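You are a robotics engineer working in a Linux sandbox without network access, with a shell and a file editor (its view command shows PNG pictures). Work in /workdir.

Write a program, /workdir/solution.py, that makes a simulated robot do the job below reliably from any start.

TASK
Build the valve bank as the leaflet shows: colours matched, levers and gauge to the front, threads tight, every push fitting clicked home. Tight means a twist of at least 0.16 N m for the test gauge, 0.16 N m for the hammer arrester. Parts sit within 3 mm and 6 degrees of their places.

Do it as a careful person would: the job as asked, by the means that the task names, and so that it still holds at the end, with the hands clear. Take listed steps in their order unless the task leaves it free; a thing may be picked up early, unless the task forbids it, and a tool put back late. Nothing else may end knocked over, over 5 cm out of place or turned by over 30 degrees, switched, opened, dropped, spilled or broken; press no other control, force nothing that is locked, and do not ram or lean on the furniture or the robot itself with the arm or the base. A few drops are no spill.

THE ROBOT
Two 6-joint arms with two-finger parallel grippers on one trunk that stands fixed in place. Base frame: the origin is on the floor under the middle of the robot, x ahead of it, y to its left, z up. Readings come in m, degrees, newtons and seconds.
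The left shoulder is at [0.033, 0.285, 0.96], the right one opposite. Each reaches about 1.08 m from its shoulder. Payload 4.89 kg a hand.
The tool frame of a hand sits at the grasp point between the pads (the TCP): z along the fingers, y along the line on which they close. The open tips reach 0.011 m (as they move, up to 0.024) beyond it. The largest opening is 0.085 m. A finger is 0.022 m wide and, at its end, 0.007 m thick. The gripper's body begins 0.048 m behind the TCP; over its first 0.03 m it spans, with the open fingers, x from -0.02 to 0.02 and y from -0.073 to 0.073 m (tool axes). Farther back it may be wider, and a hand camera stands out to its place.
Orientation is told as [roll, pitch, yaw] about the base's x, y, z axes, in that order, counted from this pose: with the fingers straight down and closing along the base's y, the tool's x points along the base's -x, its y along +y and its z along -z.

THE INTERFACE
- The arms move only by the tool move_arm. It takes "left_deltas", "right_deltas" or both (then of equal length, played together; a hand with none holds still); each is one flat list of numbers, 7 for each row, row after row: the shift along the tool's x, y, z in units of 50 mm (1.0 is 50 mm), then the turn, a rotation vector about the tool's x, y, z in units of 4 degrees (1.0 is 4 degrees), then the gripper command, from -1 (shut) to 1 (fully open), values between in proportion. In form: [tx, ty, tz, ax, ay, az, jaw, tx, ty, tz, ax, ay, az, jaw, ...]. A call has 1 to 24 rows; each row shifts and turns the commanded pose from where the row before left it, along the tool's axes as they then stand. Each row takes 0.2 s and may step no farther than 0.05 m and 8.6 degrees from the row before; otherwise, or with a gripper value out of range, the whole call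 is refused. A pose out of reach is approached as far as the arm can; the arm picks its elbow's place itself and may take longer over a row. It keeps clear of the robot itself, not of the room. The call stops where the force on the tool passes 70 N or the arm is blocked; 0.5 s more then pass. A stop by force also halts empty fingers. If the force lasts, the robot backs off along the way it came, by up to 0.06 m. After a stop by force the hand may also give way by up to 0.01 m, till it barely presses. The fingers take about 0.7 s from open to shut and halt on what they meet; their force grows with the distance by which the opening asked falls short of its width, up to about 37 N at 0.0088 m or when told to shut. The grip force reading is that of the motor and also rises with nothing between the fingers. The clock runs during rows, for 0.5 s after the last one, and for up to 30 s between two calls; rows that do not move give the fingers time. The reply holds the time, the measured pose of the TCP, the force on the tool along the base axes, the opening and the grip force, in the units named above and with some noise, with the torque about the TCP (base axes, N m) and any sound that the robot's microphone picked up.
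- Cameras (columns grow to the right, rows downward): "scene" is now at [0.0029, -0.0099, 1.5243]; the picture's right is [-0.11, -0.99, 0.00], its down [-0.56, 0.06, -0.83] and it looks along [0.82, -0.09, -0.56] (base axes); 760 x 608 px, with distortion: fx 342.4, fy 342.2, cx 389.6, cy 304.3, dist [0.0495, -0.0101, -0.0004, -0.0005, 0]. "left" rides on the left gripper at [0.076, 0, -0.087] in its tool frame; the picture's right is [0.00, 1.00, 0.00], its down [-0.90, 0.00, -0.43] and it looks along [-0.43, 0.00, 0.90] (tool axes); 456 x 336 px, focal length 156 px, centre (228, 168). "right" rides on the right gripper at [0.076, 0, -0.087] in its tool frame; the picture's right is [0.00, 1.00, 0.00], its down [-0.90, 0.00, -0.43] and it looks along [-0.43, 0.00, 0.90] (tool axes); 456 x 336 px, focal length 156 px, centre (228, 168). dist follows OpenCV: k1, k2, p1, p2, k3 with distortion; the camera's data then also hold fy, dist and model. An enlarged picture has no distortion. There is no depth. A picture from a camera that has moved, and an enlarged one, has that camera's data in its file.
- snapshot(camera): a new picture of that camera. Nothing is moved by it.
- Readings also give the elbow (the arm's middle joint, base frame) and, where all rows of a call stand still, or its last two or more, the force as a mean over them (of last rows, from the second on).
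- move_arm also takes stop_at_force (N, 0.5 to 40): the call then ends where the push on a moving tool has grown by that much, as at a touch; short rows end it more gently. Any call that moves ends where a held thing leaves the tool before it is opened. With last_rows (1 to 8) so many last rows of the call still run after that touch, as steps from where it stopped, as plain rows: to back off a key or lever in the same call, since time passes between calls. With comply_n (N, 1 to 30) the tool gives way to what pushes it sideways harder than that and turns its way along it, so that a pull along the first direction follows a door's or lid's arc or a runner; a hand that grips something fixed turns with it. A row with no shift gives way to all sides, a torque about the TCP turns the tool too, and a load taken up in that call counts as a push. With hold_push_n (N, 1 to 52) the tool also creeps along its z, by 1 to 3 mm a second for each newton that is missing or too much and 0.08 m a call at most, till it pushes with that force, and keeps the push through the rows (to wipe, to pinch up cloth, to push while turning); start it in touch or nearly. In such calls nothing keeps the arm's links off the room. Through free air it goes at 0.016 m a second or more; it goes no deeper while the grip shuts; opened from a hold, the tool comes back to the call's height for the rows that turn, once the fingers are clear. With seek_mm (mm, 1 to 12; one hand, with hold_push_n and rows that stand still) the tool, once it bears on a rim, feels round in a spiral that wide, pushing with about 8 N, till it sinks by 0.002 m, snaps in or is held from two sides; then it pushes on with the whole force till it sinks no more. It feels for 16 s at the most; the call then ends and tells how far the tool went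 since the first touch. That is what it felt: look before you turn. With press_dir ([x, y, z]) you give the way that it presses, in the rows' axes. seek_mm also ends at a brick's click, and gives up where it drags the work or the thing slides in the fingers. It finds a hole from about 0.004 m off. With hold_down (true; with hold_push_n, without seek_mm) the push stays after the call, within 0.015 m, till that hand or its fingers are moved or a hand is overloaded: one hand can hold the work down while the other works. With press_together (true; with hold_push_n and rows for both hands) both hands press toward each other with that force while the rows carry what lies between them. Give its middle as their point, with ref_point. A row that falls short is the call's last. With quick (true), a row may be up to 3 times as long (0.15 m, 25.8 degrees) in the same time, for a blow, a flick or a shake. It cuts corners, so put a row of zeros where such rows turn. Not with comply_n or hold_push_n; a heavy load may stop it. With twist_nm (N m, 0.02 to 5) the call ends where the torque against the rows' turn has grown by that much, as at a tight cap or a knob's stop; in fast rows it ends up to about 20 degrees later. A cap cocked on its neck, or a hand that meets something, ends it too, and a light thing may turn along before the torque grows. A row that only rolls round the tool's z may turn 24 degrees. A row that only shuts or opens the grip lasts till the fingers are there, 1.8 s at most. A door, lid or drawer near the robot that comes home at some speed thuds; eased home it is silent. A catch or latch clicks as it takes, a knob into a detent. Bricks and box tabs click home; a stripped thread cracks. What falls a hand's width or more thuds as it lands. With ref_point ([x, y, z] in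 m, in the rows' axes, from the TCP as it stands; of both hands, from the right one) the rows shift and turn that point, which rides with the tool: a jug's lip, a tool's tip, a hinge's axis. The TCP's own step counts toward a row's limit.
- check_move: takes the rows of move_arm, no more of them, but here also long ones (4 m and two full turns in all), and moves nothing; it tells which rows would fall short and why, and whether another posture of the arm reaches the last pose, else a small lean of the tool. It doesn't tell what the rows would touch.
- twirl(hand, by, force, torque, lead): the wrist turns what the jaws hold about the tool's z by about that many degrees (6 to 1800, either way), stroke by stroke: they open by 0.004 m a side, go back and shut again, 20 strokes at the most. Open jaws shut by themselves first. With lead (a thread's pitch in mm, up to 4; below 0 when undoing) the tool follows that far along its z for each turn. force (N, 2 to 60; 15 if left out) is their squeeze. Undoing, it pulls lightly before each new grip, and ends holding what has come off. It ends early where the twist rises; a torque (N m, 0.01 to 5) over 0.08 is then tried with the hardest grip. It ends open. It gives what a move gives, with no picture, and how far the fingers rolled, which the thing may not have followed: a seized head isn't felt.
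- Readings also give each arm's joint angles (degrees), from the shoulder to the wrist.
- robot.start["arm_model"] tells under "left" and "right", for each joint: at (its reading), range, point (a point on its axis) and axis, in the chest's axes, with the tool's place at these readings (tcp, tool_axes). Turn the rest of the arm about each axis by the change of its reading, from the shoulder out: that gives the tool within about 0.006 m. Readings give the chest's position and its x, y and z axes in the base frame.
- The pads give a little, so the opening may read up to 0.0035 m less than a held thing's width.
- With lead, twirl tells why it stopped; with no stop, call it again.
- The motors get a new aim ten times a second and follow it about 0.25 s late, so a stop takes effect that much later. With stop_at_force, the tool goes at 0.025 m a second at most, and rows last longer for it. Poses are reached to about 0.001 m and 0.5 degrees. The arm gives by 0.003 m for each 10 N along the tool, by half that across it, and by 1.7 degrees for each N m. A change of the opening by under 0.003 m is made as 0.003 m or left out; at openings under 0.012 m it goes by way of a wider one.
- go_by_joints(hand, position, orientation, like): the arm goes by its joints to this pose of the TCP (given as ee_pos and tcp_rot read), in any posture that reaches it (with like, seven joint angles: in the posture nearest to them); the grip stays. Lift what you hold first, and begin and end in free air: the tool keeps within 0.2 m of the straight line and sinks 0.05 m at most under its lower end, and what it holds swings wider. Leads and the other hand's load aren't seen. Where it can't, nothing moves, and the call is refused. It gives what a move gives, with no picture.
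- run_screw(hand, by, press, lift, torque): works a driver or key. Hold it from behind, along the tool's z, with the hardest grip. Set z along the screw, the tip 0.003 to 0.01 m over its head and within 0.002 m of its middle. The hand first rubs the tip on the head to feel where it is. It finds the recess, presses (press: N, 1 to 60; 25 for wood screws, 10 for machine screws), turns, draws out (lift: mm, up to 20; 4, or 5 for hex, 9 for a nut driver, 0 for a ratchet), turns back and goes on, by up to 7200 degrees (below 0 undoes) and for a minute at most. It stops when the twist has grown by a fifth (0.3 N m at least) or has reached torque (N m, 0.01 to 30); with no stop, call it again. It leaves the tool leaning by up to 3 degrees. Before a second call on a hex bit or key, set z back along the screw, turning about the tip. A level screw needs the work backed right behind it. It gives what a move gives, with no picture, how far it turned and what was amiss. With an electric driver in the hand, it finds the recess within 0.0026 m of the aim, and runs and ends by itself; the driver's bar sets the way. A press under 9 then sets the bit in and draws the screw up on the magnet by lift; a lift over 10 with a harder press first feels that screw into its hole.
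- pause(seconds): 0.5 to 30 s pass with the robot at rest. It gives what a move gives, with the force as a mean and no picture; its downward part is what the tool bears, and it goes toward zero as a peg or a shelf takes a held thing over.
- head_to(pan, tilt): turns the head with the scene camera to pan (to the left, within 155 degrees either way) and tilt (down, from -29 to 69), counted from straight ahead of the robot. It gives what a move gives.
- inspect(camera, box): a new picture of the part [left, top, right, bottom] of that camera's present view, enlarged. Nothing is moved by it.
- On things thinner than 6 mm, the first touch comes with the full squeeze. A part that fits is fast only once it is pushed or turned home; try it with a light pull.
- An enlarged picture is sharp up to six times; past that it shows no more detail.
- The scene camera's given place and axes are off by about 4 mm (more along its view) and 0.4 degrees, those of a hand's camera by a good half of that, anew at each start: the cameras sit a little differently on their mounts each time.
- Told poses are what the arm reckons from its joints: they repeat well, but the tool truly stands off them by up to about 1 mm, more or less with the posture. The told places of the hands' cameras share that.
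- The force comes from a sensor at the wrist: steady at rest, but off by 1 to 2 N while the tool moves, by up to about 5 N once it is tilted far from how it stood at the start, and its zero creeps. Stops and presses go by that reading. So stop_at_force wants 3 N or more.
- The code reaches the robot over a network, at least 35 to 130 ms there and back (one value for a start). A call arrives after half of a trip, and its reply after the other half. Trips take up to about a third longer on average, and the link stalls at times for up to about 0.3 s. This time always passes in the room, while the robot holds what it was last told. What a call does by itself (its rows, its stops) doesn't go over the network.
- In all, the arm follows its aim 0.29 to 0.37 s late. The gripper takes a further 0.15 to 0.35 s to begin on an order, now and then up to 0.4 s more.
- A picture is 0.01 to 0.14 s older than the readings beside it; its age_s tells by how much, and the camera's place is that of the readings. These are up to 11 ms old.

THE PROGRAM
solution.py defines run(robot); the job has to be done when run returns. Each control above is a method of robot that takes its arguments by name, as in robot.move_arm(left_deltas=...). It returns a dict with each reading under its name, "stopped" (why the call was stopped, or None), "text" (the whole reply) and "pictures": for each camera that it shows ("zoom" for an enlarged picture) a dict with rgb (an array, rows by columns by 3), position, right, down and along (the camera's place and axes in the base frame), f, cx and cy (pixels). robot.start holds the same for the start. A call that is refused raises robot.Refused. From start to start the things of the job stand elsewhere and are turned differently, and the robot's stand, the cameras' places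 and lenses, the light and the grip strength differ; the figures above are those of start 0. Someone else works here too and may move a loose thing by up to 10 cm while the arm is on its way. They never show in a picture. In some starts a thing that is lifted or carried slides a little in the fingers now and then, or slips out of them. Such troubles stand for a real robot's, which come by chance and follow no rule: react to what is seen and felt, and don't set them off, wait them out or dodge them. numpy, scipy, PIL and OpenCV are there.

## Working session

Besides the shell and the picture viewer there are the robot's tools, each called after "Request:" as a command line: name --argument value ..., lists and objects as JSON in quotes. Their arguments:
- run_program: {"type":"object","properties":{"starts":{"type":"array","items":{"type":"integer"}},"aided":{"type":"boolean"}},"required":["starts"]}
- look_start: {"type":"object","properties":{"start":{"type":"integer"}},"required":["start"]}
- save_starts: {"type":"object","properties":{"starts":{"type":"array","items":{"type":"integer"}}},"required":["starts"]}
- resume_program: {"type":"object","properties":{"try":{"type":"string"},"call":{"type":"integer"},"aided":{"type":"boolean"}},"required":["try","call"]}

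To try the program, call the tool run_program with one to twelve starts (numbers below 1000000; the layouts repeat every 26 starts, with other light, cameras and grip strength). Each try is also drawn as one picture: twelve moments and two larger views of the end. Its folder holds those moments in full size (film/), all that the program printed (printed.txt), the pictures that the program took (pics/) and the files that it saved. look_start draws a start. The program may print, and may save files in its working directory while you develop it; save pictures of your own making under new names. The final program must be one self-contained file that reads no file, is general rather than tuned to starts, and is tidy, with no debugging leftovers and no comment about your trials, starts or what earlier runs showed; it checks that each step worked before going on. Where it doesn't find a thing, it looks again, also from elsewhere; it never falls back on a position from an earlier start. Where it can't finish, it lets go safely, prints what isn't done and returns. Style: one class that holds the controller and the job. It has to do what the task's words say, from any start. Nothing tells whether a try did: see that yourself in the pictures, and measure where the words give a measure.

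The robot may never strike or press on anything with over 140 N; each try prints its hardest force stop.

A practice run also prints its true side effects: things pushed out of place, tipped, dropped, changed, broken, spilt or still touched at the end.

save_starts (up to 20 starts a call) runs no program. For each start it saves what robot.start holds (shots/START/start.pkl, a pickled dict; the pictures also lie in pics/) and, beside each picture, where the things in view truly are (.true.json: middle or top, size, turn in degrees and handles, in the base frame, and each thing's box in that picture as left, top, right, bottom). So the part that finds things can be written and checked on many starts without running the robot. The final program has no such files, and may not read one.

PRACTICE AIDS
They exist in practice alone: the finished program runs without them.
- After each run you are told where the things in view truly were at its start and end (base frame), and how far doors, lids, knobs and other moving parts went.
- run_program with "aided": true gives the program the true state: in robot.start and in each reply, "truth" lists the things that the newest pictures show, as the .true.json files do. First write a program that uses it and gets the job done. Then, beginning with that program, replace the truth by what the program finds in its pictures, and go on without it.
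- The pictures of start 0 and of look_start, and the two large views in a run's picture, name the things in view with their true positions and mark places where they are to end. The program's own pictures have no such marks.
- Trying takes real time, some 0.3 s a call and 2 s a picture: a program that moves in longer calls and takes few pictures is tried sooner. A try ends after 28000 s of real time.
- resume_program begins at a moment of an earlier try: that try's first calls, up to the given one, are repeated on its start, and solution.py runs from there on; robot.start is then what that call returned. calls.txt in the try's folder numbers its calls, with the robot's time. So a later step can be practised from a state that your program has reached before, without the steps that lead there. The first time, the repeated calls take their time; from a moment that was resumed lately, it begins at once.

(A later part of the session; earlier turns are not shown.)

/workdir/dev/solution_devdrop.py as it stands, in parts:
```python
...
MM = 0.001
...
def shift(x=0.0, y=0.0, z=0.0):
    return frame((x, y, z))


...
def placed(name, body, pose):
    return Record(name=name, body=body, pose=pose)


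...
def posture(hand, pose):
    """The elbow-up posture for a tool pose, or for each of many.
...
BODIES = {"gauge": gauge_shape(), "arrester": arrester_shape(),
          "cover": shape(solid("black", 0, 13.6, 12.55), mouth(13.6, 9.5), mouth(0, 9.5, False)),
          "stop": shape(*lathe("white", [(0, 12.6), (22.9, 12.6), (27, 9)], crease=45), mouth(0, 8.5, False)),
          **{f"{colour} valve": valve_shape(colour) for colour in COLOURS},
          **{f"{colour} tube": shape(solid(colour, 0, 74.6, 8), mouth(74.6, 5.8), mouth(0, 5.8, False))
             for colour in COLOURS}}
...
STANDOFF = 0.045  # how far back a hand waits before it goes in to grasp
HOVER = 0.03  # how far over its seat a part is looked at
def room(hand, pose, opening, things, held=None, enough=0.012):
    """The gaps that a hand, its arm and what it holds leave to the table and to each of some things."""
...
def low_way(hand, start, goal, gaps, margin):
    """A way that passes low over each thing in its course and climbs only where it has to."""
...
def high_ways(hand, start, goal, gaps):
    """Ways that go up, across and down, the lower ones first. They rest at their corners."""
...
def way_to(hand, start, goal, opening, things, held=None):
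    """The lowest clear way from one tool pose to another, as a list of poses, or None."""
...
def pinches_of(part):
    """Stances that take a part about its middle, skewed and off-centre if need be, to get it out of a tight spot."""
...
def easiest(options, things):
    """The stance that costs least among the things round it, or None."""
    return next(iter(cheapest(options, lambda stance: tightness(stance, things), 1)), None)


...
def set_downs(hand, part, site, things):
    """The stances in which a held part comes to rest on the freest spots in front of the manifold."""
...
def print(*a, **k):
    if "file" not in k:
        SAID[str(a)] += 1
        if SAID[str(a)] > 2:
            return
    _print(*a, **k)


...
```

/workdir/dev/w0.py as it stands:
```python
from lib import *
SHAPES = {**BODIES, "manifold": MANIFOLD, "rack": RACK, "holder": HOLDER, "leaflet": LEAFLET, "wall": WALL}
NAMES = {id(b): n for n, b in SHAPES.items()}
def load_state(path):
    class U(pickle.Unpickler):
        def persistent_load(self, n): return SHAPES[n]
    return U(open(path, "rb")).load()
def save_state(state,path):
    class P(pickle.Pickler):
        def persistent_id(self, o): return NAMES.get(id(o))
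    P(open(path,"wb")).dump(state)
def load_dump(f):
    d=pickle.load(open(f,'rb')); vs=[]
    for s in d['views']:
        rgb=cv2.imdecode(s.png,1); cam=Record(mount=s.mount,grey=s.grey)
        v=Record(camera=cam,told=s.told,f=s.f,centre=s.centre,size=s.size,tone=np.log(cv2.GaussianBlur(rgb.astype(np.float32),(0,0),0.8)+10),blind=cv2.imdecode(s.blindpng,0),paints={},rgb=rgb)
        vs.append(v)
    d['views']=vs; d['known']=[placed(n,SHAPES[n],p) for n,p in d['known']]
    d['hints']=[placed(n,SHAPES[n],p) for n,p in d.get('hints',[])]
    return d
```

```bash
cd /workdir/dev; cat p5_find.py
```

```text
# ---------------------------------------------------------------- finding things by their paint

ANY = (-999, 999)
PAINTS = {  # brightness, saturation and hue against the table's grey, and what the paint counts for
    "red": (ANY, (0.55, 9), (-25, 20), 3), "blue": (ANY, (0.2, 9), (195, 255), 3),
    "green": (ANY, (0.3, 9), (62, 140), 3), "yellow": (ANY, (0.85, 9), (43, 62), 3),
    "copper": (ANY, (0.35, 1.1), (15, 34), 1), "brass": (ANY, (0.62, 1.35), (34, 53), 3),
    "wood": (ANY, (0.25, 0.68), (30, 47), 1), "black": ((-9, -0.2), (-9, 0.22), ANY, 1),
    "white": ((0.08, 9), (-9, 0.2), ANY, 1), "dial": ((0.08, 9), (-9, 0.22), ANY, 1.5),
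    "table": ((-0.15, 0.12), (-9, 0.15), ANY, 0), "grey": ((-0.6, 9), (-9, 0.27), ANY, 0.7)}


def paint_map(view, paint):
    """For each pixel how well it suits a paint, from -1 to 1."""
    if not view.paints:
        tone = view.tone - view.camera.grey
        reddish, yellowish = tone @ np.float32([1, -0.5, -0.5]), tone @ np.float32([0, 0.866, -0.866])
        hue = (np.degrees(np.arctan2(yellowish, reddish)) + 60) % 360 - 60
        view.colour = tone.max(2), np.hypot(reddish, yellowish), hue
    if paint not in view.paints:
        fits = [np.minimum(value - low, high - value) / soft
                for value, (low, high), soft in zip(view.colour, PAINTS[paint], (0.3, 0.1, 3))]
        view.paints[paint] = np.clip(np.min(fits, axis=0), -0.7, 1) * (view.blind == 0)
    return view.paints[paint]


def globe(count):
    """Directions spread evenly over the sphere."""
    z = 1 - (2 * np.arange(count) + 1) / count
    turns = np.arange(count) * np.pi * (3 - np.sqrt(5))
    return np.column_stack([np.sqrt(1 - z * z) * np.cos(turns), np.sqrt(1 - z * z) * np.sin(turns), z])


VIEWPOINTS = globe(160)


def skin_of(body):
    """Spots on a shape's surface with their paints, and how much each counts as seen from each viewpoint."""
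    if hasattr(body, "skin"):
        return body.skin
    chance, spots = np.random.default_rng(0), []
    for s in (s for s in body.solids if s.paint in PAINTS):
        n = len(s.corners) // 2
        low, high, flanks = s.corners[:n], s.corners[n:], s.normals[:n]
        low_next, high_next = np.roll(low, -1, 0), np.roll(high, -1, 0)
        faces = np.concatenate([np.stack(np.broadcast_arrays(*corners), 1) for corners in (
            (low, low_next, high), (low_next, high_next, high),
            (low, low_next, low.mean(0)), (high, high_next, high.mean(0)))])
        areas = np.linalg.norm(np.cross(faces[:, 1] - faces[:, 0], faces[:, 2] - faces[:, 0]), axis=1) / 2
        count = int(areas.sum() * PAINTS[s.paint][3] / (np.linalg.norm(body.half) / 9) ** 2) + 12
        face = np.searchsorted(np.cumsum(areas), (np.arange(count) + 0.5) / count * areas.sum())
        normals = np.vstack([flanks, flanks, np.repeat(s.normals[n:], n, 0)])[face]
        points = (chance.dirichlet((1, 1, 1), count)[..., None] * faces[face]).sum(1)
        spots += [(p, normal, areas.sum() * PAINTS[s.paint][3] / count, s.paint) for p, normal in zip(points, normals)]
    points, normals, worth, paints = map(np.array, zip(*spots))
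    counts = np.array([np.maximum(normals @ way, 0) * worth * ~hides(body, points + normals * 0.1 * MM, way)
                       for way in VIEWPOINTS])
    used = counts.any(0)
    paints, layer = np.unique(paints[used], return_inverse=True)
    body.skin = Record(points=points[used], paints=paints, layer=layer, counts=counts[:, used] / counts.sum(1).mean())
    return body.skin


def covered(view, known):
    """The pixels that show known things: wooden boards, the steel plate, and all the rest."""
    masks = {paint: np.zeros_like(view.blind) for paint in ("wood", "steel", "rest")}
    for thing in known:
        for s in thing.body.solids:
            shade(masks.get(s.paint, masks["rest"]), view, [s], thing.pose)
    return masks.values()


def unexplained(view, paints, known):
    """The maps of some paints. Bare ground speaks against a paint; another thing, which may hide it, hardly does.
    White on the plate may be just its sheen."""
    boards, plate, taken = covered(view, known)
    bare = np.where(boards, paint_map(view, "wood"), paint_map(view, "table")) > 0
    maps = np.array([np.minimum(paint_map(view, paint), 1 - 0.6 * plate * (paint == "white")) for paint in paints],
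                    np.float32)
    maps = np.where(bare, np.minimum(maps, 0), np.maximum(maps, -0.25))
    maps[:, taken > 0] = -0.05
    maps[:, [0, -1]] = maps[:, :, [0, -1]] = 0
    return maps


def paint_scores(body, poses, views, maps, worth=1):
    """How well the views' colours suit a shape in each of many poses."""
    skin, scores = skin_of(body), 0
    for view, layers in zip(views, maps):
        local = inverse(eye_of(view)) @ poses
        ways = -np.einsum("nij,ni->nj", local[:, :3, :3], local[:, :3, 3]) - body.middle
        points = (local[:, :3, :3] @ skin.points.T + local[:, :3, 3:]).astype(np.float32)
        scale = view.f / np.maximum(points[:, 2], 0.01)
        u, v = (np.clip(points[:, i] * scale + view.centre[i] + 0.5, 0, view.size[i] - 1).astype(int) for i in (0, 1))
        scores = scores + (layers[skin.layer, v, u] * worth * skin.counts[(ways @ VIEWPOINTS.T).argmax(1)]).sum(1)
    return scores / len(views)


def resting_poses(name):
    """The ways in which a thing can rest on level ground, the usual one first, each with its headings."""
    kind, round_about = kind_of(name), range(0, 360, 15)
    upright, upside_down = np.eye(4), turn(Y, 180)
    if kind == "manifold":
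        return [(upright, range(-32, 33, 4))]
    if kind == "valve":
        lying = [turn(Y, 90) @ turn(Z, roll) for roll in (111, -111)]
        return [(pose, round_about) for pose in (upright, upside_down, *lying)]
    if kind == "gauge":
        return [(turn(Y, tilt) @ turn(Z, roll), round_about)
                for tilt, roll in ((90, 180), (90, 0), (66, 90), (66, -90), (0, 0))]
    standing, lying = [(upright, [0])] + [(upside_down, [0])] * (kind == "stop"), [(turn(Y, 90), round_about)]
    return lying + standing if kind == "arrester" else standing + lying


def ground(points, known):
    """The height of what lies under some points: the table, or a board or plate on it."""
    heights = np.full(len(points), TABLE)
    for thing in known:
        board = thing.body.solids[0]
        if board.paint in ("wood", "steel"):
            low, high = board.corners.min(0), board.corners.max(0)
            local = carry(inverse(thing.pose), points)[:, :2]
            heights[((local > low[:2]) & (local < high[:2])).all(1)] = TABLE + high[2]
    return heights


def grounded(body, poses, known, leeway):
    """Poses shifted up or down to rest on the ground, or to within a leeway of that."""
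    lowest = (poses[:, 2, :3] @ body.corners.T).min(1) + poses[:, 2, 3]
    under = ground(poses[:, :3, :3] @ body.middle + poses[:, :3, 3], known)
    poses[:, 2, 3] += np.clip(lowest, np.maximum(under - leeway, TABLE), under + leeway) - lowest
    return poses


def unsunk(thing, known):
    """A thing's pose, raised out of the table or board that it seems to reach into a little."""
    points = carry(thing.pose, thing.body.beads)
    under = np.min([ground(points + 4 * MM * heading(a), known) for a in range(0, 360, 90)], axis=0)
    return shift(z=np.clip((under - points[:, 2]).max(), 0, 8 * MM)) @ thing.pose


def level_mask(view, corners):
    """The pixels that show a convex patch of the table."""
    mask = np.zeros_like(view.blind)
    shade(mask, view, [Record(corners=corners)], np.eye(4), 0)
    return mask


def paint_patches(name, body, view, layers, allowed):
    """The pixels at the largest patches of each paint of a thing, each with the middle of that paint on the thing."""
    skin = skin_of(body)
    scale = view.f / np.linalg.norm(on_level(view, view.size / 2, TABLE) - eye_of(view)[:3, 3])
    for i, paint in enumerate(skin.paints):
        if paint == "grey":
            layer = np.minimum(layers[i], paint_map(view, "white"))
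        elif name == "manifold" and paint not in COLOURS:
            continue
        else:
            layer = layers[i]
        points = skin.points[skin.layer == i]
        blur = 0.4 * np.linalg.norm(points.std(0)) * scale
        shrink = max(1, int(blur / 3))
        patch = cv2.resize(np.maximum(layer, 0) ** 2 * allowed, None, fx=1 / shrink, fy=1 / shrink,
                           interpolation=cv2.INTER_AREA)
        near, far = (cv2.GaussianBlur(patch, (0, 0), times * blur / shrink) for times in (1, 3))
        patch = near - 0.7 * far
        for _ in range(4):
            _, strength, _, peak = cv2.minMaxLoc(patch)
            if strength < 0.015:
                break
            cv2.circle(patch, peak, int(3 * blur / shrink), 0, -1)
            yield (np.array(peak) + 0.5) * shrink, points.mean(0)


def laid_at(body, rest, headings, pixel, mark, view, known):
    """Resting poses, one for each heading, that put a mark on the shape at a pixel."""
    mark = carry(rest, mark)
    lift = mark[2] - carry(rest, body.corners)[:, 2].min()
    spot = on_level(view, pixel, ground(on_level(view, pixel, [TABLE + 0.01 + lift]), known)[0] + lift)
    return grounded(body, np.array([frame(spot) @ turn(Z, h) @ frame(-mark) @ rest for h in headings]), known, 0)


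def stray_edges(view, known):
    """For each of six directions a map of the edges that run that way and that no known thing accounts for."""
    (_, plate, taken), brush = covered(view, known), np.ones((7, 7), np.uint8)
    explained = cv2.dilate(taken | view.blind, brush) | cv2.morphologyEx(plate, cv2.MORPH_GRADIENT, brush)
    down, right = np.gradient(cv2.GaussianBlur(view.tone.mean(2), (0, 0), 1))
    strength, course = np.clip(np.hypot(down, right) / 0.02 - 0.3, 0, 1), np.arctan2(right, -down)
    maps = np.array([cv2.GaussianBlur(np.where(explained, 0.1, strength * np.cos(course - way) ** 8), (0, 0), 2.5)
                     for way in np.radians(range(0, 180, 30))])
    maps[:, [0, -1]] = maps[:, :, [0, -1]] = 0
    return maps


def edge_guesses(name, views, known, area):
    """For each way in which a part can rest, its pose on a patch of the table where it has most stray edges round it."""
    body, maps = BODIES[name], [stray_edges(view, known) for view in views]
    grid = [np.arange(low, high, 2 * MM) for low, high in zip(area.min(0)[:2], area.max(0))]
    spots = np.stack(np.meshgrid(*grid, TABLE), -1).reshape(-1, 3)
    spots[:, 2] = ground(spots, known)
    shifts = spots - area.mean(0)
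    for rest, headings in resting_poses(name):
        centred = frame(-carry(rest, body.middle)) @ rest
        for pose in grounded(body, np.array([frame(area.mean(0)) @ turn(Z, h) @ centred for h in headings]), [], 0):
            scores = 0
            for view, layers in zip(views, maps):
                points, edge = outline(body, carry(inverse(pose), eye_of(view)[:3, 3]), 4 * MM)
                run, fall = (project(view, carry(pose, body.b[edge])) - project(view, carry(pose, body.a[edge]))).T
                way = np.round(np.degrees(np.arctan2(fall, run)) / 30).astype(int) % 6
                u, v = np.clip(project(view, carry(pose, points) + shifts[:, None]), 0, view.size - 1).astype(int).T
                scores = scores + layers[way[:, None], v, u].mean(0)
            yield frame(shifts[scores.argmax()]) @ pose


def improved(body, poses, rate, known, free):
    """Random search round each pose for a better paint score; free poses may tilt and leave the ground."""
    chance, tries = np.random.default_rng(0), 40
    scatter = np.array([7 * MM, 7 * MM, 5 * MM * free, 0.22 * free, 0.22 * free, 0.2])
    scatter *= min(1, 0.05 / body.half.max()) ** np.repeat([-0.5, 0.7], 3)
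    for share in (1, 1, 0.8, 0.6, 0.5, 0.4, 0.3, 0.2, 0.15):
        steps = chance.normal(size=(len(poses), tries, 6)) * scatter * share
        steps[:, 0] = 0
        steps, trials = steps.reshape(-1, 6), np.repeat(poses, tries, 0)
        middles = trials[:, :3, :3] @ body.middle + trials[:, :3, 3]
        trials[:, :3, :3] = Rotation.from_rotvec(steps[:, 3:]).as_matrix() @ trials[:, :3, :3]
        trials[:, :3, 3] = middles + steps[:, :3] - trials[:, :3, :3] @ body.middle
        scores = rate(grounded(body, trials, known, 0.02 * free)).reshape(-1, tries)
        poses = trials[np.arange(len(poses)) * tries + scores.argmax(1)]
    return poses[np.argsort(-scores.max(1))]


def alike(body, first, second, within=4 * MM):
    """Whether two poses put a shape's paints in about the same places."""
    skin = skin_of(body)
    marks = [skin.points[skin.layer == i].mean(0) for i in range(len(skin.paints))] + [body.half * Z * 2, np.zeros(3)]
    return np.linalg.norm(carry(first, marks) - carry(second, marks), axis=1).max() < within


def likeliest_turns(body, pose, rate):
    """A part as it is and end for end, each at the turn about its axis that has the best paint score."""
    turns = np.array([turn(Z, degrees) for degrees in range(0, 360, 4)])
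    return [(start @ turns)[rate(start @ turns).argmax()] for start in (pose, pose @ end_for_end(body))]


def painted(body, views):
    """The function that gives the paint scores of many poses of a shape in some views."""
    maps = [unexplained(view, skin_of(body).paints, []) for view in views]
    return functools.partial(paint_scores, body, views=views, maps=maps)


def refit(name, pose, views, play, blockers=()):
    """Fit a part that is about where it is thought to be, though its front may face another way."""
    body, reaches = BODIES[name], (2, 1.3, 1, 0.8, 0.7)
    if not has_front(name):
        return fit(body, pose, views, play, reaches, blockers)
    rate = painted(body, views)
    fits = [fit(body, start, views, play, reaches, blockers) for start in [pose] + likeliest_turns(body, pose, rate)]
    merits = [confirmed + 0.5 * rate(fitted[None])[0] for fitted, confirmed in fits]
    return fits[np.argmax(np.add(merits, (0.03, 0, -0.06)))]


def seated_pose(seat, views, blockers):
    """How the part on a seat truly sits, be it proud or leaning, or None if the views don't show it there."""
    play, pivot = [1, 1, 2, 2, 2, 8], carry(seat.pose, (2 * seat.body.middle[2] - 0.07) * Z)
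    guesses = [shift(z=rise) @ seat.pose for rise in np.arange(0, min(seat.travel + MM, 0.02), 2.5 * MM)]
    guesses += [moved(seat.pose, [0, 0, 0, *np.radians(lean) * heading(way)], pivot)
                for lean in (2.5, 5) for way in range(0, 360, 45)]
    fits = [fit(seat.body, guess, views, play, blockers=blockers) for guess in guesses]
    best = np.argmax([confirmed + 0.03 * (i == 0) for i, (_, confirmed) in enumerate(fits)])
    pose, confirmed = refit(seat.name, fits[best][0], views, play, blockers)
    trust = confirmed + 0.5 * painted(seat.body, views)(pose[None])[0]
    return unspun(seat.name, pose, seat.pose) if trust > 0.55 else None


def is_proud(seat, pose):
    return pose[2, 3] - seat.pose[2, 3] > 1.8 * MM


def is_askew(seat, pose):
    """Whether the top of a part stands to one side of its place, or its front is turned away."""
    top = 2 * seat.body.middle[2] * Z
    aside = np.hypot(*(carry(pose, top) - carry(seat.pose, top))[:2])
    return aside > 1.5 * MM or abs(rotation_between(seat.pose, pose)[2]) > 3.5


def search(name, body, views, known, area, hints=()):
    """The pose of a thing over a patch of the table that the views bear out best, with a measure of trust."""
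    skin = skin_of(body)
    maps = [unexplained(view, skin.paints, known) for view in views]
    rate = functools.partial(paint_scores, body, views=views, maps=maps)
    patches = list(paint_patches(name, body, views[-1], maps[-1], level_mask(views[-1], area)))
    free, candidates = len(views) > 1, list(hints)
    for rest, headings in resting_poses(name) if patches else ():
        guesses = [laid_at(body, rest, headings, *patch, views[-1], known) for patch in patches]
        guesses = np.vstack([poses[np.argsort(-rate(poses))[:3]] for poses in guesses])
        poses = improved(body, guesses[np.argsort(-rate(guesses))[:6]], rate, known, free)
        candidates += [pose for i, pose in enumerate(poses) if not any(alike(body, pose, p) for p in poses[:i])][:4]
    usual = resting_poses(name)[0][0][2, :3]
    border = cv2.convexHull(np.float32(area[:, :2]))

    def judged(pose, reaches=(3, 2, 1.3, 0.8)):
        near = [t for t in known if gap(t.body, t.pose, body, pose, 0.08) < 0.08]
        play = [5, 5, 5, 10, 10, 10] if free else [5, 5, 0.1, 0.1, 0.1, 8]
        pose, confirmed = fit(body, pose, views, play, reaches, near)
        overlap = -min([0] + [gap(t.body, t.pose, body, pose, 0) for t in near if t.name not in ("rack", "holder")])
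        if free and name in SMALL_PARTS:
            overlap = max(overlap, unsunk(placed(name, body, pose), known)[2, 3] - pose[2, 3])
        paint = min(0.5 * rate(pose[None])[0], 0.5, confirmed if free else 0.5)
        trust = confirmed + paint - 60 * max(0, overlap - 2 * MM)
        if angle(pose[2, :3], usual) < 25:
            trust *= 1.04 if free else 1.2
        if kind_of(name) == "valve":
            trust -= np.clip(0.4 - 5 * rate(pose[None], worth=skin.paints[skin.layer] != "grey")[0], 0, 0.5)
        if cv2.pointPolygonTest(border, tuple(carry(pose, body.middle)[:2]), True) < -0.012:
            trust = 0
        return Record(name=name, body=body, pose=pose, trust=trust)

    wide = 9, 7, 5, 3, 2, 1.3, 0.8
    results = [judged(pose) for pose in candidates] + [judged(pose, wide) for pose in candidates]
    if free and name in SMALL_PARTS and all(result.trust < 0.9 for result in results):  # in a sheen or a shadow?
        results += [judged(pose) for pose in edge_guesses(name, views, known, area)]
        results += [judged(shift(x * MM, y * MM) @ result.pose) for result in sorted(results, key=lambda r: -r.trust)[:2]
                    for x, y in itertools.product((-4, 0, 4), repeat=2)]
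    best = max(results, key=lambda result: result.trust, default=None)
    if best and name in BODIES:
        others = [best.pose, *likeliest_turns(body, best.pose, rate)]
        best = max([best] + [judged(pose) for pose in others], key=lambda result: result.trust)
    return best


def find_parts(names, views, known, area, hints=(), least=0.5):
    """Parts over a patch of the table, the surest first, so that each bit of a view speaks for one part only."""
    names, found, best = list(names), [], {}
    while names:
        for name in sorted(set(names) - set(best)):
            expected = [t.pose for t in hints if t.name == name]
            best[name] = search(name, BODIES[name], views, known + found, area, expected)
        part = max(filter(None, best.values()), key=lambda t: t.trust, default=None)
        if part is None or part.trust < least:
            break
        part.pose = unsunk(part, known)
        found.append(part)
        names.remove(part.name)
        best = {name: t for name, t in best.items()
                if name != part.name and not (t and np.linalg.norm(middle_of(t) - middle_of(part)) < 0.1)}
    return found


def find_fixture(name, body, view, known, area):
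    """A board as the rectangle that covers most wood, or the leaflet as the long bright edge at its foot."""
    cell, reach = 2 * MM, np.array([350, 260])
    allowed = level_mask(view, area)
    if name == "leaflet":
        worth, height, size = np.clip((view.tone - view.camera.grey).min(2), 0, 0.6), TABLE, (212, 5)
    else:
        worth = np.float32(unexplained(view, ["wood"], known)[0] > 0)
        height, size = TABLE + body.solids[0].middle[2], (body.half[1::-1] * 2 / cell).astype(int)
    corners = np.float32([[0, 0], [1, 0], [0, 1], [1, 1]] * reach * 2)
    most, pose = 0, None
    for yaw in range(-50, 51, 2):
        def spots(cells):
            return carry(shift(*area.mean(0)[:2], height) @ turn(Z, yaw), (cells - reach) @ [Y, X] * cell)
        warp = cv2.getPerspectiveTransform(np.float32(project(view, spots(corners))), corners)
        level, within = (cv2.warpPerspective(m, warp, tuple(2 * reach)) for m in (worth, allowed))
        score = cv2.blur(level, tuple(size))
        if name == "leaflet":
            score = np.roll(score, -3, 0) - np.roll(score, 3, 0)
        _, strength, _, peak = cv2.minMaxLoc(score * within)
        if strength > most:
            most, pose = strength, shift(*spots(np.array(peak))[:2], TABLE) @ turn(Z, yaw)
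    if most < 0.2:
        return None
    fits = [fit(body, shift(x * MM, y * MM) @ pose, [view], [6, 6, 0.1, 0.1, 0.1, 2], (5, 4, 3, 2, 1.5))
            for x, y in itertools.product((-5, 0, 5), repeat=2)]
    return placed(name, body, max(fits, key=lambda f: f[1])[0])
```

```bash
cd /workdir/dev; sed -n 220,340p p8_dev.py; cut -c1-220 /workdir/runs/042_start184/log.txt | grep -v register | head -150
```

```text
@hook("settle")
def _(f, self, hand, goal, reach=0.02):
    n = self.robot.n
    f(self, hand, goal, reach)
    if not HOME[0]:
        log("settled", self.robot.n - n, err(goal, self.pose(hand)))


HOME = [None]


@hook("push_in")
def _(f, self, hand, home, rest, limit):
    HOME[0] = hand, home, rest
    log("push", err(home, self.pose(hand)), "F", self.force(hand) - rest)
    try:
        return f(self, hand, home, rest, limit)
    finally:
        HOME[0] = None


@hook("screw_in")
def _(f, self, hand, seat, home):
    HOME[0] = hand, home, 0
    log("screw", err(home, self.pose(hand)))
    try:
        f(self, hand, seat, home)
    finally:
        HOME[0] = None


@hook("play")
def _(f, self, paths, **k):
    out = f(self, paths, **k)
    if HOME[0]:
        hand, home, rest = HOME[0]
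        log(" ", err(home, self.pose(hand)), "F", self.force(hand) - rest, "M", self.readings[f"{hand}_moment"], "w", self.width(hand))
    return out


@hook("seated_pose")
def _(f, seat, views, blockers):
    out = f(seat, views, blockers)
    log("check", len(views), f"{LASTREFIT[0][1]:.2f}", "NONE" if out is None else err(seat.pose, out))
    dump("check", views, [placed(seat.name, seat.body, LASTREFIT[0][0])], start=seat.pose)
    return out


LASTREFIT = [None]


@hook("refit")
def _(f, name, pose, views, *a):
    out = LASTREFIT[0] = f(name, pose, views, *a)
    if differ(pose, out[0], 0.004, 5):
        log("REFIT", err(pose, out[0]))
    return out


KEEP = "attempt aim rests vain_searches opening held cameras site steps fixtures loose last_seen shifted".split()


@hook("advance")
def _(f, self, seat):
    os.makedirs("st", exist_ok=True)
    state = {k: getattr(self, k) for k in KEEP if hasattr(self, k)}
    state["cameras"] = {n: Record(**{**vars(c), "wide": {**c.wide, "rgb": np.zeros(c.wide["rgb"].shape[:2] + (0,))}}) for n, c in self.cameras.items()}
    state["readings"] = {k: v for k, v in self.readings.items() if k != "pictures"}

    class P(pickle.Pickler):
        def persistent_id(self, o):
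            return NAMES.get(id(o))
    P(open(f"st/{self.robot.n:04d}.pkl", "wb")).dump(state)
    if ONLY and kind_of(seat.name) == ONLY:
        raise KeyboardInterrupt
    return f(self, seat)


SHAPES = {**BODIES, "manifold": MANIFOLD, "rack": RACK, "holder": HOLDER, "leaflet": LEAFLET, "wall": WALL}
NAMES = {id(b): n for n, b in SHAPES.items()}


def load_state(path):
    class U(pickle.Unpickler):
        def persistent_load(self, n):
            return SHAPES[n]
    return U(open(path, "rb")).load()


def run(robot):
    global B
    t0 = time.time()
    try:
        if RESUME:
            B = ValveBank.__new__(ValveBank)
            B.__dict__.update(load_state(RESUME))
            for s in sum(B.steps, []):
                s.__dict__.setdefault("corrections", 0), s.__dict__.setdefault("misses", 0)
            B.robot, B.snapped = Tap(robot, int(RESUME[-8:-4])), False
            B.readings = {**B.readings, **robot.start}
            if "EXPERIMENT" in globals():
                return EXPERIMENT(B)
            for count, step in enumerate(B.steps):
                B.complete(step, sum(B.steps[:count], []))
            B.withdraw()
        else:
            B = ValveBank(Tap(robot))
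            B.build()
    except (Trouble, Defeat) as t:
        print("GAVE UP", t)
    except KeyboardInterrupt:
        pass
    except Exception:
        print(traceback.format_exc()[-1500:])
    print(f"calls {B.robot.n} clock {B.readings['clock']} real {time.time() - t0:.0f}")
[ 692 1255.4]  fetch stop@[820, 60, 903]t0
[ 692 1255.4]    find_missing stop
[ 698 1256.5]      found (1s of 1) []
[ 698 1256.5]      examine [0.88, 0.09, 0.76] 0.115
[ 702 1268.7]        found (1s of 1) []
[ 702 1268.7]      examine [0.879, -0.077, 0.76] 0.115
[ 707 1284.0]        found (1s of 1) [stop@[793, -104, 757]t102 tr0.79]
[ 707 1284.0]    examine [0.793, -0.104, 0.757]
[ 711 1291.9]      found (1s of 1) []
[ 711 1291.9]    find_missing stop
[ 718 1298.5]      found (0s of 1) [stop@[843, 83, 757]t0 tr0.53]
[ 718 1298.5]      examine [0.843, 0.083, 0.757]
[ 722 1311.0]        found (1s of 1) []
[ 722 1311.0]      examine [0.88, 0.09, 0.76] 0.115
[ 726 1321.4]        found (1s of 1) []
[ 726 1321.4]      examine [0.72, 0.091, 0.76] 0.115
[ 730 1330.6]        found (0s of 1) []
[ 730 1330.6]      examine [0.879, -0.077, 0.76] 0.115
[ 735 1343.7]        found (1s of 1) []
[ 735 1343.7]      examine [0.88, 0.257, 0.76] 0.115
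[ 741 1360.9]        found (1s of 1) []
[ 741 1360.9]      examine [1.04, 0.09, 0.76] 0.115
[ 746 1371.4]        found (0s of 1) []
[ 746 1371.4]      examine [0.719, -0.076, 0.76] 0.115
[ 752 1387.9]        found (1s of 1) []
[ 752 1387.9]      examine [0.72, 0.257, 0.76] 0.115
[ 757 1401.9]        found (1s of 1) []
[ 757 1401.9]      examine [1.039, -0.077, 0.76] 0.115
[ 762 1417.8]        found (0s of 1) []
[ 762 1417.8]      examine [1.04, 0.256, 0.76] 0.115
[ 767 1434.3]        found (1s of 1) []
[ 767 1434.3]      examine [0.879, -0.243, 0.76] 0.115
[ 772 1449.1]        found (0s of 1) []
[ 772 1449.1]      examine [0.881, 0.423, 0.76] 0.115
[ 777 1462.7]        found (0s of 1) []
[ 777 1462.7]      examine [0.719, -0.243, 0.76] 0.115
[ 782 1475.9]        found (0s of 1) []
[ 782 1475.9]      examine [0.721, 0.424, 0.76] 0.115
[ 787 1488.2]        found (0s of 1) []
[ 787 1488.2]      examine [1.039, -0.244, 0.76] 0.115
[ 792 1502.6]        found (0s of 1) []
[ 792 1502.6]      examine [1.041, 0.423, 0.76] 0.115
[ 797 1517.2]        found (0s of 1) []
[ 797 1517.2]      examine [0.878, -0.41, 0.76] 0.115
[ 802 1531.1]        found (0s of 1) []
[ 802 1531.1]      examine [0.881, 0.59, 0.761] 0.115
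[ 807 1544.5]        found (0s of 1) []
[ 807 1544.5]      examine [0.718, -0.409, 0.76] 0.115
[ 812 1557.3]        found (0s of 1) []
[ 812 1557.3]      examine [0.721, 0.591, 0.76] 0.115
[ 817 1569.8]        found (0s of 1) []
[ 817 1569.8]      examine [1.038, -0.41, 0.76] 0.115
[ 822 1583.4]        found (0s of 1) []
[ 822 1583.4]      examine [1.041, 0.59, 0.761] 0.115
[ 827 1599.0]        found (0s of 1) []
[ 827 1599.0]    TROUBLE the stop was not found
[ 827 1599.0]  fetch stop@[820, 60, 903]t0
[ 827 1599.0]    find_missing stop
[ 834 1605.3]      found (0s of 1) [stop@[852, 89, 756]t90 tr0.51]
[ 834 1605.3]      examine [0.852, 0.089, 0.756]
[ 838 1616.5]        found (1s of 1) []
[ 838 1616.5]      examine [0.88, 0.09, 0.76] 0.115
[ 842 1626.3]        found (1s of 1) []
[ 842 1626.3]      examine [0.72, 0.091, 0.76] 0.115
[ 846 1635.6]        found (0s of 1) []
[ 846 1635.6]      examine [0.879, -0.077, 0.76] 0.115
[ 851 1648.7]        found (1s of 1) [stop@[792, -104, 757]t77 tr0.76]
[ 851 1648.7]    examine [0.792, -0.104, 0.757]
[ 855 1656.6]      found (1s of 1) []
[ 855 1656.6]    find_missing stop
[ 862 1663.1]      found (1s of 1) [stop@[847, 88, 756]t90 tr0.92]
[ 862 1663.1]      examine [0.847, 0.088, 0.756]
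[ 867 1678.6]        found (1s of 1) [stop@[847, 87, 756]t90 tr0.97]
[ 867 1678.6]    examine [0.847, 0.087, 0.756]
[ 872 1689.0]      found (1s of 1) [stop@[847, 87, 756]t90 tr0.99]
[ 872 1689.0]    plan (1s) []
[ 872 1689.0]    move_aside stop@[847, 87, 756]t90 tr0.99
[ 872 1689.0]    move_aside stop@[847, 87, 756]t90 tr0.99 <function pinches_of at 0x7fd8b8d0db20>
[ 872 1689.0]      pick <left w32 c7.9 lean6 roll13 op50> stop@[847, 87, 756]t90 tr0.99
[ 874 1717.2]        pre 0.85 d[ 0.08 -0.22 -0.09] r[-0.45 -0.12 -0.02]
[ 875 1718.4]        settled 1 d[ 0.06 -0.09  0.2 ] r[-0.05 -0.28 -0.13]
[ 877 1722.1]        shut 0.0273
[ 877 1722.1]        took d[0.05 0.08 0.11] r[-0.05  0.02 -0.13] w 0.0273 g 43.8 F [-0.6  -0.25  0.16]
[ 878 1723.9]      put_aside left
[ 878 1723.9]        TROUBLE the left hand has no clear way
[ 878 1723.9]  put_aside left
[ 878 1723.9]    TROUBLE the left hand has no clear way
[ 878 1723.9]  DROP 0.035724610869304875 0.1171205610447432 0.045
[ 882 1744.7]  fetch stop@[820, 60, 903]t0
[ 882 1744.7]    find_missing stop
[ 889 1750.8]      found (0s of 1) [stop@[906, 163, 754]t0 tr1.05]
[ 889 1750.8]      examine [0.906, 0.163, 0.754]
[ 893 1760.2]        found (1s of 1) [stop@[906, 162, 754]t180 tr0.82]
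[ 893 1760.2]    examine [0.906, 0.162, 0.754]
[ 897 1765.2]      found (1s of 1) [stop@[905, 162, 754]t180 tr0.80]
[ 897 1765.2]    plan (3s) [<left w25 c2.0>, <right w25 c17.0>]
[ 897 1765.2]    pick <left w25 c0.9 lean30 roll85 op43> stop@[905, 162, 754]t180 tr0.80
[ 899 1774.3]      pre 0.87 d[ 0.29 -0.29 -0.07] r[ 0.02 -0.    0.01]
[ 900 1775.6]      settled 1 d[ 0.66 -0.17  0.05] r[-0.    0.07 -0.13]
[ 902 1779.2]      shut 0.0248
[ 902 1779.2]      took d[ 0.37 -0.01 -0.14] r[-0.    0.07 -0.13] w 0.0248 g 43.2 F [-1.02 -0.02  0.72]
[ 903 1781.0]  DROP 0.044024339495607634 -0.04892382247727378 0.03
```

```bash
cd /workdir/dev; cat lib.py | head -30; cat py; cat > w9.py <<'E'
from w0 import *
import time
st=load_state('/workdir/data/st184/0692.pkl')
d=load_dump('/workdir/runs/042_start184/dbg/0872_find.pkl')
part=placed('stop',BODIES['stop'],d['things'][0][1])
things=st['fixtures']+[s for step in st['steps'] for s in step if s.state!='empty']+[t for t in st['loose'] if t.name!='stop']
print([t.name for t in st['loose']])
s=easiest(pinches_of(part),things)
print(s.hand,s.grasp.width,s.cost,s.tool)
held=Record(name='stop',body=part.body,grasp=Record(pose=s.grasp.pose,width=s.grasp.width,cost=0))
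start=shift(z=STANDOFF)@s.tool
print('start gaps',room(s.hand,start,0.0273,things,held,0.02).round(4))
opts=set_downs(s.hand,held,st['site'],things)
g=easiest(opts,things)
print(len(opts),g and (g.cost,g.tool))
goal=shift(z=HOVER)@g.tool
print(posture(s.hand,start).roll,posture(s.hand,goal).roll,posture(s.hand,goal).slack)
t=time.time()
print(way_to(s.hand,start,goal,0.0273,things,held) is not None,time.time()-t)
for margin in (0.02,0.012):
    gaps = functools.partial(room, s.hand, opening=0.0273, things=things, held=held, enough=margin)
    needed = np.minimum(gaps(start), gaps(goal)) - 1.5 * MM
    for k,path in enumerate(itertools.chain([low_way(s.hand,start,goal,gaps,margin)],high_ways(s.hand,start,goal,gaps))):
        sl=posture(s.hand,np.array(path)).slack.min()
        G=np.array([gaps(p)-needed for p in path])
        i,j=np.unravel_index(G.argmin(),G.shape)
        if k<30: print(k,len(path),round(sl),i,(['table']+[t.name for t in things])[j],round(G.min()*1000,1), round(needed[j]*1000,1))
E
./py w9.py
```

```text
import sys,pickle,time,os; sys.path.insert(0,'/workdir/dev')
os.environ['OMP_NUM_THREADS']='1'; os.environ['OPENBLAS_NUM_THREADS']='1'
from mont import mont
for _f in ('p1_geom','p2_arm','p3_see','p4_parts','p5_find','p6_plan'):
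    if os.path.exists(f'/workdir/dev/{_f}.py'): exec(compile(open(f'/workdir/dev/{_f}.py').read(),_f,'exec'))
np.set_printoptions(precision=4,suppress=True,linewidth=170)
def cams(): return {n:Record(mount=np.eye(4),grey=None,play=[4,4,6,.4,.4,.4] if n=='scene' else [2.5,2.5,3,.25,.25,.25]) for n in ('scene','left','right')}
def load(s):
    d=pickle.load(open(f'/workdir/data/sv/{s}.pkl','rb')); C=cams()
    def mk(p,cam):
        v=make_view(p,C[cam]); v.rgb=p['rgb']; v.name=p.get('name'); v.at=p.get('at'); v.cam=cam
        for h,T in p.get('pose',{}).items(): shade(v.blind,v,gripper(85).solids,T,3)
        return v
    D=Record(cams=C,truth=d['truth'],scene=mk(joined(d['tiles']),'scene'),cal=[mk(p,p['cam']) for p in d['cal']],looks=[mk(p,p['cam']) for p in d['looks']])
    P=d['cal'][2]['pose']['left'][:3,3]; D.rough=shift(P[0]+0.01,P[1]-0.15,0.74)
    return D
def draw(v,things,k=1,crop=None,col=(0,255,255)):
    im=cv2.resize(v.rgb,None,fx=k,fy=k,interpolation=cv2.INTER_CUBIC)
    for body,pose in things:
        pts=outline(body,carry(inverse(pose),eye_of(v)[:3,3]),2*MM)[0]
        for u in project(v,carry(pose,pts)):
            if np.abs(u).max()<5000: cv2.circle(im,tuple(np.round(((u+0.5)*k-0.5)*16).astype(int)),12,col,-1,cv2.LINE_AA,4)
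    if crop is not None:
        u=project(v,crop[0])*k; w=int(crop[1]*k*v.f/np.linalg.norm(crop[0]-eye_of(v)[:3,3])); im=cv2.getRectSubPix(im,(2*w,int(1.48*w)),tuple(map(float,u)))
    return im
def dims_terms(make,P,keys,pose,view,reach,blockers=()):
    """edge terms plus jacobian wrt shape parameters"""
    body=make.cache[0]; t=edge_terms(body,pose,view,reach,blockers)
    if t is None: return None,None
    loc=carry(inverse(pose),t.points); ab=body.b-body.a
#!/bin/bash
cd /workdir/dev; PYTHONPATH=/workdir/dev:$PYTHONPATH exec python3 "$@"
[]
left 0.03198328555140768 7.90422394573584 [[-0.9945  0.     -0.1045  0.8562]
 [-0.      1.      0.      0.0866]
 [ 0.1045 -0.     -0.9945  0.7769]
 [ 0.      0.      0.      1.    ]]
start gaps [0.02   0.0105 0.02   0.02   0.02   0.02   0.02   0.02   0.02   0.0066 0.0066 0.02   0.02   0.0104 0.0088 0.02   0.02   0.0078 0.0077 0.02   0.0176 0.0054 0.018 ]
468 (np.float64(4.290112876197064), array([[-0.2831, -0.9588, -0.0255,  0.6827],
       [-0.9536,  0.2842, -0.0993,  0.0994],
       [ 0.1024, -0.0037, -0.9947,  0.7742],
       [ 0.    ,  0.    ,  0.    ,  1.    ]]))
13.326615296284215 87.61344446628868 62.06808279955459
False 3.5338597297668457
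0 25 -7 0 cover -0.0 6.3
1 18 20 4 blue tube -15.3 8.9
2 18 29 3 blue tube -16.4 8.9
3 20 33 0 blue tube -15.4 8.9
4 18 20 4 blue tube -14.5 8.9
5 18 29 1 blue tube -16.4 8.9
6 19 33 0 blue tube -15.4 8.9
7 18 10 4 blue tube -10.8 8.9
8 18 10 4 blue tube -14.8 8.9
9 19 10 4 blue tube -15.7 8.9
10 18 10 4 blue tube -11.8 8.9
11 18 10 4 blue tube -11.8 8.9
12 18 10 4 blue tube -11.8 8.9
13 20 16 5 green tube -13.6 7.3
14 20 30 1 blue tube -15.6 8.9
15 22 35 0 blue tube -16.5 8.9
16 21 16 5 blue tube -13.8 8.9
17 21 30 1 blue tube -15.6 8.9
18 22 35 0 blue tube -16.5 8.9
19 21 10 6 blue tube -10.8 8.9
20 21 10 6 blue tube -15.8 8.9
21 22 10 5 blue tube -15.0 8.9
22 22 10 6 blue tube -11.8 8.9
23 22 10 6 blue tube -14.0 8.9
24 22 10 6 blue tube -14.4 8.9
25 21 9 5 blue tube -7.0 8.9
26 22 30 1 blue tube -14.9 8.9
27 25 35 1 blue tube -16.0 8.9
28 22 9 5 stop -7.4 3.9
29 23 30 1 blue tube -14.9 8.9
0 24 -7 0 cover 0.5 6.3
1 18 20 4 blue tube -15.3 8.9
2 18 29 3 blue tube -16.4 8.9
3 20 33 0 blue tube -15.4 8.9
4 18 20 4 blue tube -14.5 8.9
5 18 29 1 blue tube -16.4 8.9
6 19 33 0 blue tube -15.4 8.9
7 18 10 4 blue tube -10.8 8.9
8 18 10 4 blue tube -14.8 8.9
9 19 10 4 blue tube -15.7 8.9
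10 18 10 4 blue tube -11.8 8.9
11 18 10 4 blue tube -11.8 8.9
12 18 10 4 blue tube -11.8 8.9
13 20 16 5 green tube -13.6 7.3
14 20 30 1 blue tube -15.6 8.9
15 22 35 0 blue tube -16.5 8.9
16 21 16 5 blue tube -13.8 8.9
17 21 30 1 blue tube -15.6 8.9
18 22 35 0 blue tube -16.5 8.9
19 21 10 6 blue tube -10.8 8.9
20 21 10 6 blue tube -15.8 8.9
21 22 10 5 blue tube -15.0 8.9
22 22 10 6 blue tube -11.8 8.9
23 22 10 6 blue tube -14.0 8.9
24 22 10 6 blue tube -14.4 8.9
25 21 9 5 blue tube -7.0 8.9
26 22 30 1 blue tube -14.9 8.9
27 25 35 1 blue tube -16.0 8.9
28 22 9 5 stop -7.4 3.9
29 23 30 1 blue tube -14.9 8.9
```

```bash
cd /workdir/dev; sed -i 's/if k<30: print/if margin<0.015 and k>36: print/' w9.py; ./py w9.py | tail -62 | paste - - -
```

```text
13.326615296284215 87.61344446628868 62.06808279955459	False 3.845224142074585	37 23 -7 0 table 1.5 10.5
38 24 30 1 blue tube -15.5 8.9	39 27 37 0 blue tube -17.5 8.9	40 24 -7 0 table 1.5 10.5
41 25 30 1 blue tube -15.5 8.9	42 27 37 0 blue tube -17.5 8.9	43 24 -7 0 table 1.5 10.5
44 25 10 4 stop 0.8 3.9	45 28 10 3 blue tube -11.7 8.9	46 25 -7 0 table 1.5 10.5
47 26 10 4 stop 0.8 3.9	48 27 10 3 blue tube -11.7 8.9	49 25 -7 0 table 1.5 10.5
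50 26 30 1 blue tube -16.1 8.9	51 31 35 0 blue tube -16.9 8.9	52 26 -7 0 table 1.5 10.5
53 27 30 1 blue tube -16.1 8.9	54 31 36 0 blue tube -16.9 8.9	55 26 -7 0 table 1.5 10.5
56 27 10 3 stop 0.8 3.9	57 32 10 3 blue tube -9.8 8.9	58 27 -7 0 table 1.5 10.5
59 28 10 3 stop 0.8 3.9	60 31 10 3 blue tube -9.8 8.9	61 28 -7 0 table 1.5 10.5
62 29 31 1 blue tube -16.6 8.9	63 36 34 0 blue tube -17.0 8.9	64 29 -7 0 table 1.5 10.5
65 30 31 1 blue tube -16.6 8.9	66 35 36 0 blue tube -17.0 8.9	67 29 -7 0 table 1.5 10.5
68 30 10 3 blue tube -0.9 8.9	69 36 10 3 blue tube -10.7 8.9	70 30 -7 0 table 1.5 10.5
71 31 10 3 blue tube -0.9 8.9	72 35 10 3 blue tube -10.7 8.9	73 30 -7 0 table 1.5 10.5
74 32 30 1 blue tube -15.9 8.9	75 40 34 0 blue tube -17.4 8.9	76 31 -7 0 table 1.5 10.5
77 33 30 1 blue tube -15.9 8.9	78 39 36 0 blue tube -17.4 8.9	79 31 -7 0 table 1.5 10.5
80 33 10 3 blue tube -0.5 8.9	81 41 10 3 blue tube -12.2 8.9	82 32 -7 0 table 1.5 10.5
83 34 10 3 blue tube -0.5 8.9	84 40 10 3 blue tube -12.2 8.9	85 34 -7 0 table 1.5 10.5
86 36 30 1 blue tube -16.1 8.9	87 48 34 0 blue tube -17.3 8.9	88 35 -7 0 table 1.5 10.5
89 37 30 1 blue tube -16.1 8.9	90 46 36 0 blue tube -17.3 8.9	91 35 -7 0 table 1.5 10.5
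92 37 10 3 blue tube -1.0 8.9	93 49 10 3 blue tube -12.0 8.9	94 36 -7 0 table 1.5 10.5
95 38 10 3 blue tube -1.0 8.9	96 46 10 3 blue tube -12.0 8.9	
```

```bash
cd /workdir/dev; cat ed.py; nproc; cat w7.py; cat w8.py; cat p4_parts.py
```

```text
def sub(path, old, new, count=1):
    s=open(path).read()
    assert s.count(old)>=1, (path, old)
    assert count!=1 or s.count(old)==1, (path, old, s.count(old))
    open(path,'w').write(s.replace(old,new))
def span(path, start, end, new):
    s=open(path).read(); assert s.count(start)==1,(start,s.count(start)); a=s.index(start); b=s.index(end,a)
    open(path,'w').write(s[:a]+new+s[b:])
2
from w0 import *
tiles=[]
for f in sys.argv[2:]:
    d=load_dump(f); name=sys.argv[1]; b=BODIES[name]
    for v in d['views']:
        im=v.rgb.copy(); tk=cv2.dilate(covered(v,d['known'])[0]|v.blind,np.ones((7,7),np.uint8)); im[tk>0]=im[tk>0]*0.5+[0,0,60]
        for i,p in enumerate(edge_patches(b,v,d['known'],level_mask(v,d['area']))): cv2.circle(im,tuple(p.astype(int)),6,(255,0,0),2); cv2.putText(im,str(i),tuple(p.astype(int)+6),0,0.6,(255,255,0),2)
        tiles.append(im[:,:,::-1])
while len(tiles)%4: tiles.append(tiles[0]*0)
cv2.imwrite('/workdir/pics/m.png',np.vstack([np.hstack(tiles[i:i+4]) for i in range(0,len(tiles),4)]))
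from w0 import *
D='/workdir/runs/042_start184/dbg/'
true=load_dump(D+'0872_find.pkl')['things'][0][1]; b=BODIES['stop']
for n in ('0702','0726','0722'):
    d=load_dump(D+n+'_find.pkl'); near=[t for t in d['known'] if gap(t.body,t.pose,b,true,0.08)<0.08]
    print(n,'true',[round(float(fit(b,true,d['views'],[5,5,5,10,10,10],r,near)[1]),2) for r in ((5,3,2,1.3,0.8),(3,2,1.3,0.8),(2,1.3,0.8))], true[:3,2])
    gs=sorted(edge_guesses('stop',d['views'],d['known'],d['area']),key=lambda p:angle(p[:3,2],true[:3,2]))[:3]
    for g in gs:
        print('  ',(carry(g,b.middle)-carry(true,b.middle))*1000,round(angle(g[:3,2],true[:3,2])),[(round(float(c),2),((carry(p,b.middle)-carry(true,b.middle))*1000).round(1).tolist()) for p,c in (fit(b,g,d['views'],[5,5,5,10,10,10],r,near) for r in ((5,3,2,1.3,0.8),(3,2,1.3,0.8),(2,1.3,0.8)))])


# ---------------------------------------------------------------- the things of the job
# A part's frame lies at its lower end as it is built in: z up along its axis, x to the back.

TABLE = 0.740
COLOURS = ("red", "blue", "green", "yellow")
STUBS = dict(zip(COLOURS, (90, 30, -30, -90)))
PORTS = {"gauge": 162, "arrester": -162}
SMALL_PARTS = ("cover", "stop")


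def kind_of(name):
    return name.split()[-1]


def has_front(name):
    return kind_of(name) in ("valve", "gauge")


def unspun(name, pose, reference):
    """A part's pose. A round part, whose turn about its axis can't be seen, keeps that of the reference."""
    return pose if has_front(name) else aimed(pose[:3, 3], pose[:3, 2], reference[:3, 0])


def end_for_end(body):
    return shift(z=2 * body.middle[2]) @ turn(Y, 180)


def manifold_shape():
    along = shift(z=28 * MM) @ turn(X, -90)
    solids = [block("steel", (-54.6, 34.6), (-209.8, 209.8), (0, 3.6)),
              solid("copper", -181, 181, 13.4, at=along, rims=(False, False))]
    for colour, y in STUBS.items():
        at = shift(y=y * MM)
        solids += [solid("copper", 38, 50, 10.2, at=at, rims=(False, False)), mouth(72, 5.7, at=at),
                   solid("copper", 50, 72, 7.45, at=at, rims=(False, True)),
                   block(colour, (-49.7, -28.3), (-25.7, 25.7), (3.6, 3.8), at)]
    for y in PORTS.values():
        side, at = np.sign(y), shift(y=y * MM)
        solids += [solid("brass", 36, 58, 11.05, at=at, rims=(False, True)), mouth(58, 7.45, at=at),
                   block("black", (-19.4, 19.4), (-7.4, 7.4), (3.6, 28.8), shift(y=side * 125 * MM)),
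                   solid("brass", *sorted((side * 180.8, side * 199.6)), 15.3, sides=6, at=along @ turn(Z, 30))]
    return shape(*solids)


def valve_shape(colour):
    return shape(*lathe("grey", [(0, 12.6), (16.4, 12.6), (22.2, 13.6), (34, 13.6), (39.8, 12.6), (56.2, 12.6)]),
                 mouth(56.2, 9.4), mouth(0, 9.4, False),
                 solid("grey", 12, 17.8, 6, at=shift(z=28 * MM) @ turn(Y, -90), rims=(False, False)),
                 block(colour, (-23.4, -17.8), (-4.9, 4.9), (14.9, 49.2)))


def gauge_shape():
    at = shift(z=45.5 * MM) @ turn(Y, 90)
    return shape(solid("brass", 0, 11.9, 6.05), solid("brass", 11.9, 21.8, 9.8, sides=6, at=turn(Z, 30)),
                 *lathe("black", [(-11, 23.3), (-9.6, 24.95), (9.6, 24.95), (11, 23.3)], at, 40, crease=60),
                 solid("dial", -11.1, -10.8, 22.6, sides=40, at=at, rims=(True, False)))


def arrester_shape():
    return shape(solid("brass", 0, 12.1, 6.05), solid("brass", 12.1, 21.4, 9.5, sides=12),
                 *lathe("copper", [(21.4, 7.7), (27.3, 13.35), (84.3, 13.35), (90.8, 10.8), (93.3, 3.6)]))


MANIFOLD = manifold_shape()
RACK = shape(block("wood", (-145, 145), (-90, 90), (0, 14)),
             *(solid("wood", 14, 28, 7, at=shift(x * MM, -50 * MM), rims=(False, True)) for x in (-105, -35, 35, 105)))
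HOLDER = shape(block("wood", (-30, 30), (-85, 85), (0, 12)),
               *(solid("wood", 12, 24, 12, at=shift(y=y * MM), rims=(False, True)) for y in (-45, 45)))
LEAFLET = shape(block("paper", (0, 2), (-212, 212), (0, 302), turn(Y, 30)),
                block("foot", (2, 190), (-212, 212), (0, 1)))
WALL = shape(block("wall", (-1000, 700), (-900, -770), (0, 900)))
BODIES = {"gauge": gauge_shape(), "arrester": arrester_shape(),
          "cover": shape(solid("black", 0, 13.6, 12.55), mouth(13.6, 9.5), mouth(0, 9.5, False)),
          "stop": shape(*lathe("white", [(0, 12.6), (22.9, 12.6), (27, 9)], crease=45), mouth(0, 8.5, False)),
          **{f"{colour} valve": valve_shape(colour) for colour in COLOURS},
          **{f"{colour} tube": shape(solid(colour, 0, 74.6, 8), mouth(74.6, 5.8), mouth(0, 5.8, False))
             for colour in COLOURS}}


def body_of(kind):
    return BODIES.get(kind) or BODIES[f"red {kind}"]


def leaflet_steps(site):
    """The steps of the job for a manifold at this pose, each a list of seats. A seat's travel is the
    way from where its part begins to go on till it is home. All parts that are pushed on click, save the covers."""
    def seat(name, y, home, entry, joint="push"):
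        return Record(name=name, body=BODIES[name], pose=site @ shift(0, y * MM, home * MM),
                      travel=(entry - home) * MM, joint=joint, clicks=joint == "push" and name != "cover",
                      state="empty", fast=False, misses=0, corrections=0, failed_grasps=[])

    return [[seat(name, y, 47.8, 58, "screw")] for name, y in PORTS.items()] + [
        [seat(f"{colour} valve", y, 54, 72) for colour, y in STUBS.items()],
        [seat(f"{colour} tube", y, 92, 110) for colour, y in STUBS.items()],
        [seat("cover", y, 110, 166.6) for y in STUBS.values()],
        [seat("stop", y, 149.5, 166.6) for y in STUBS.values()]]
```

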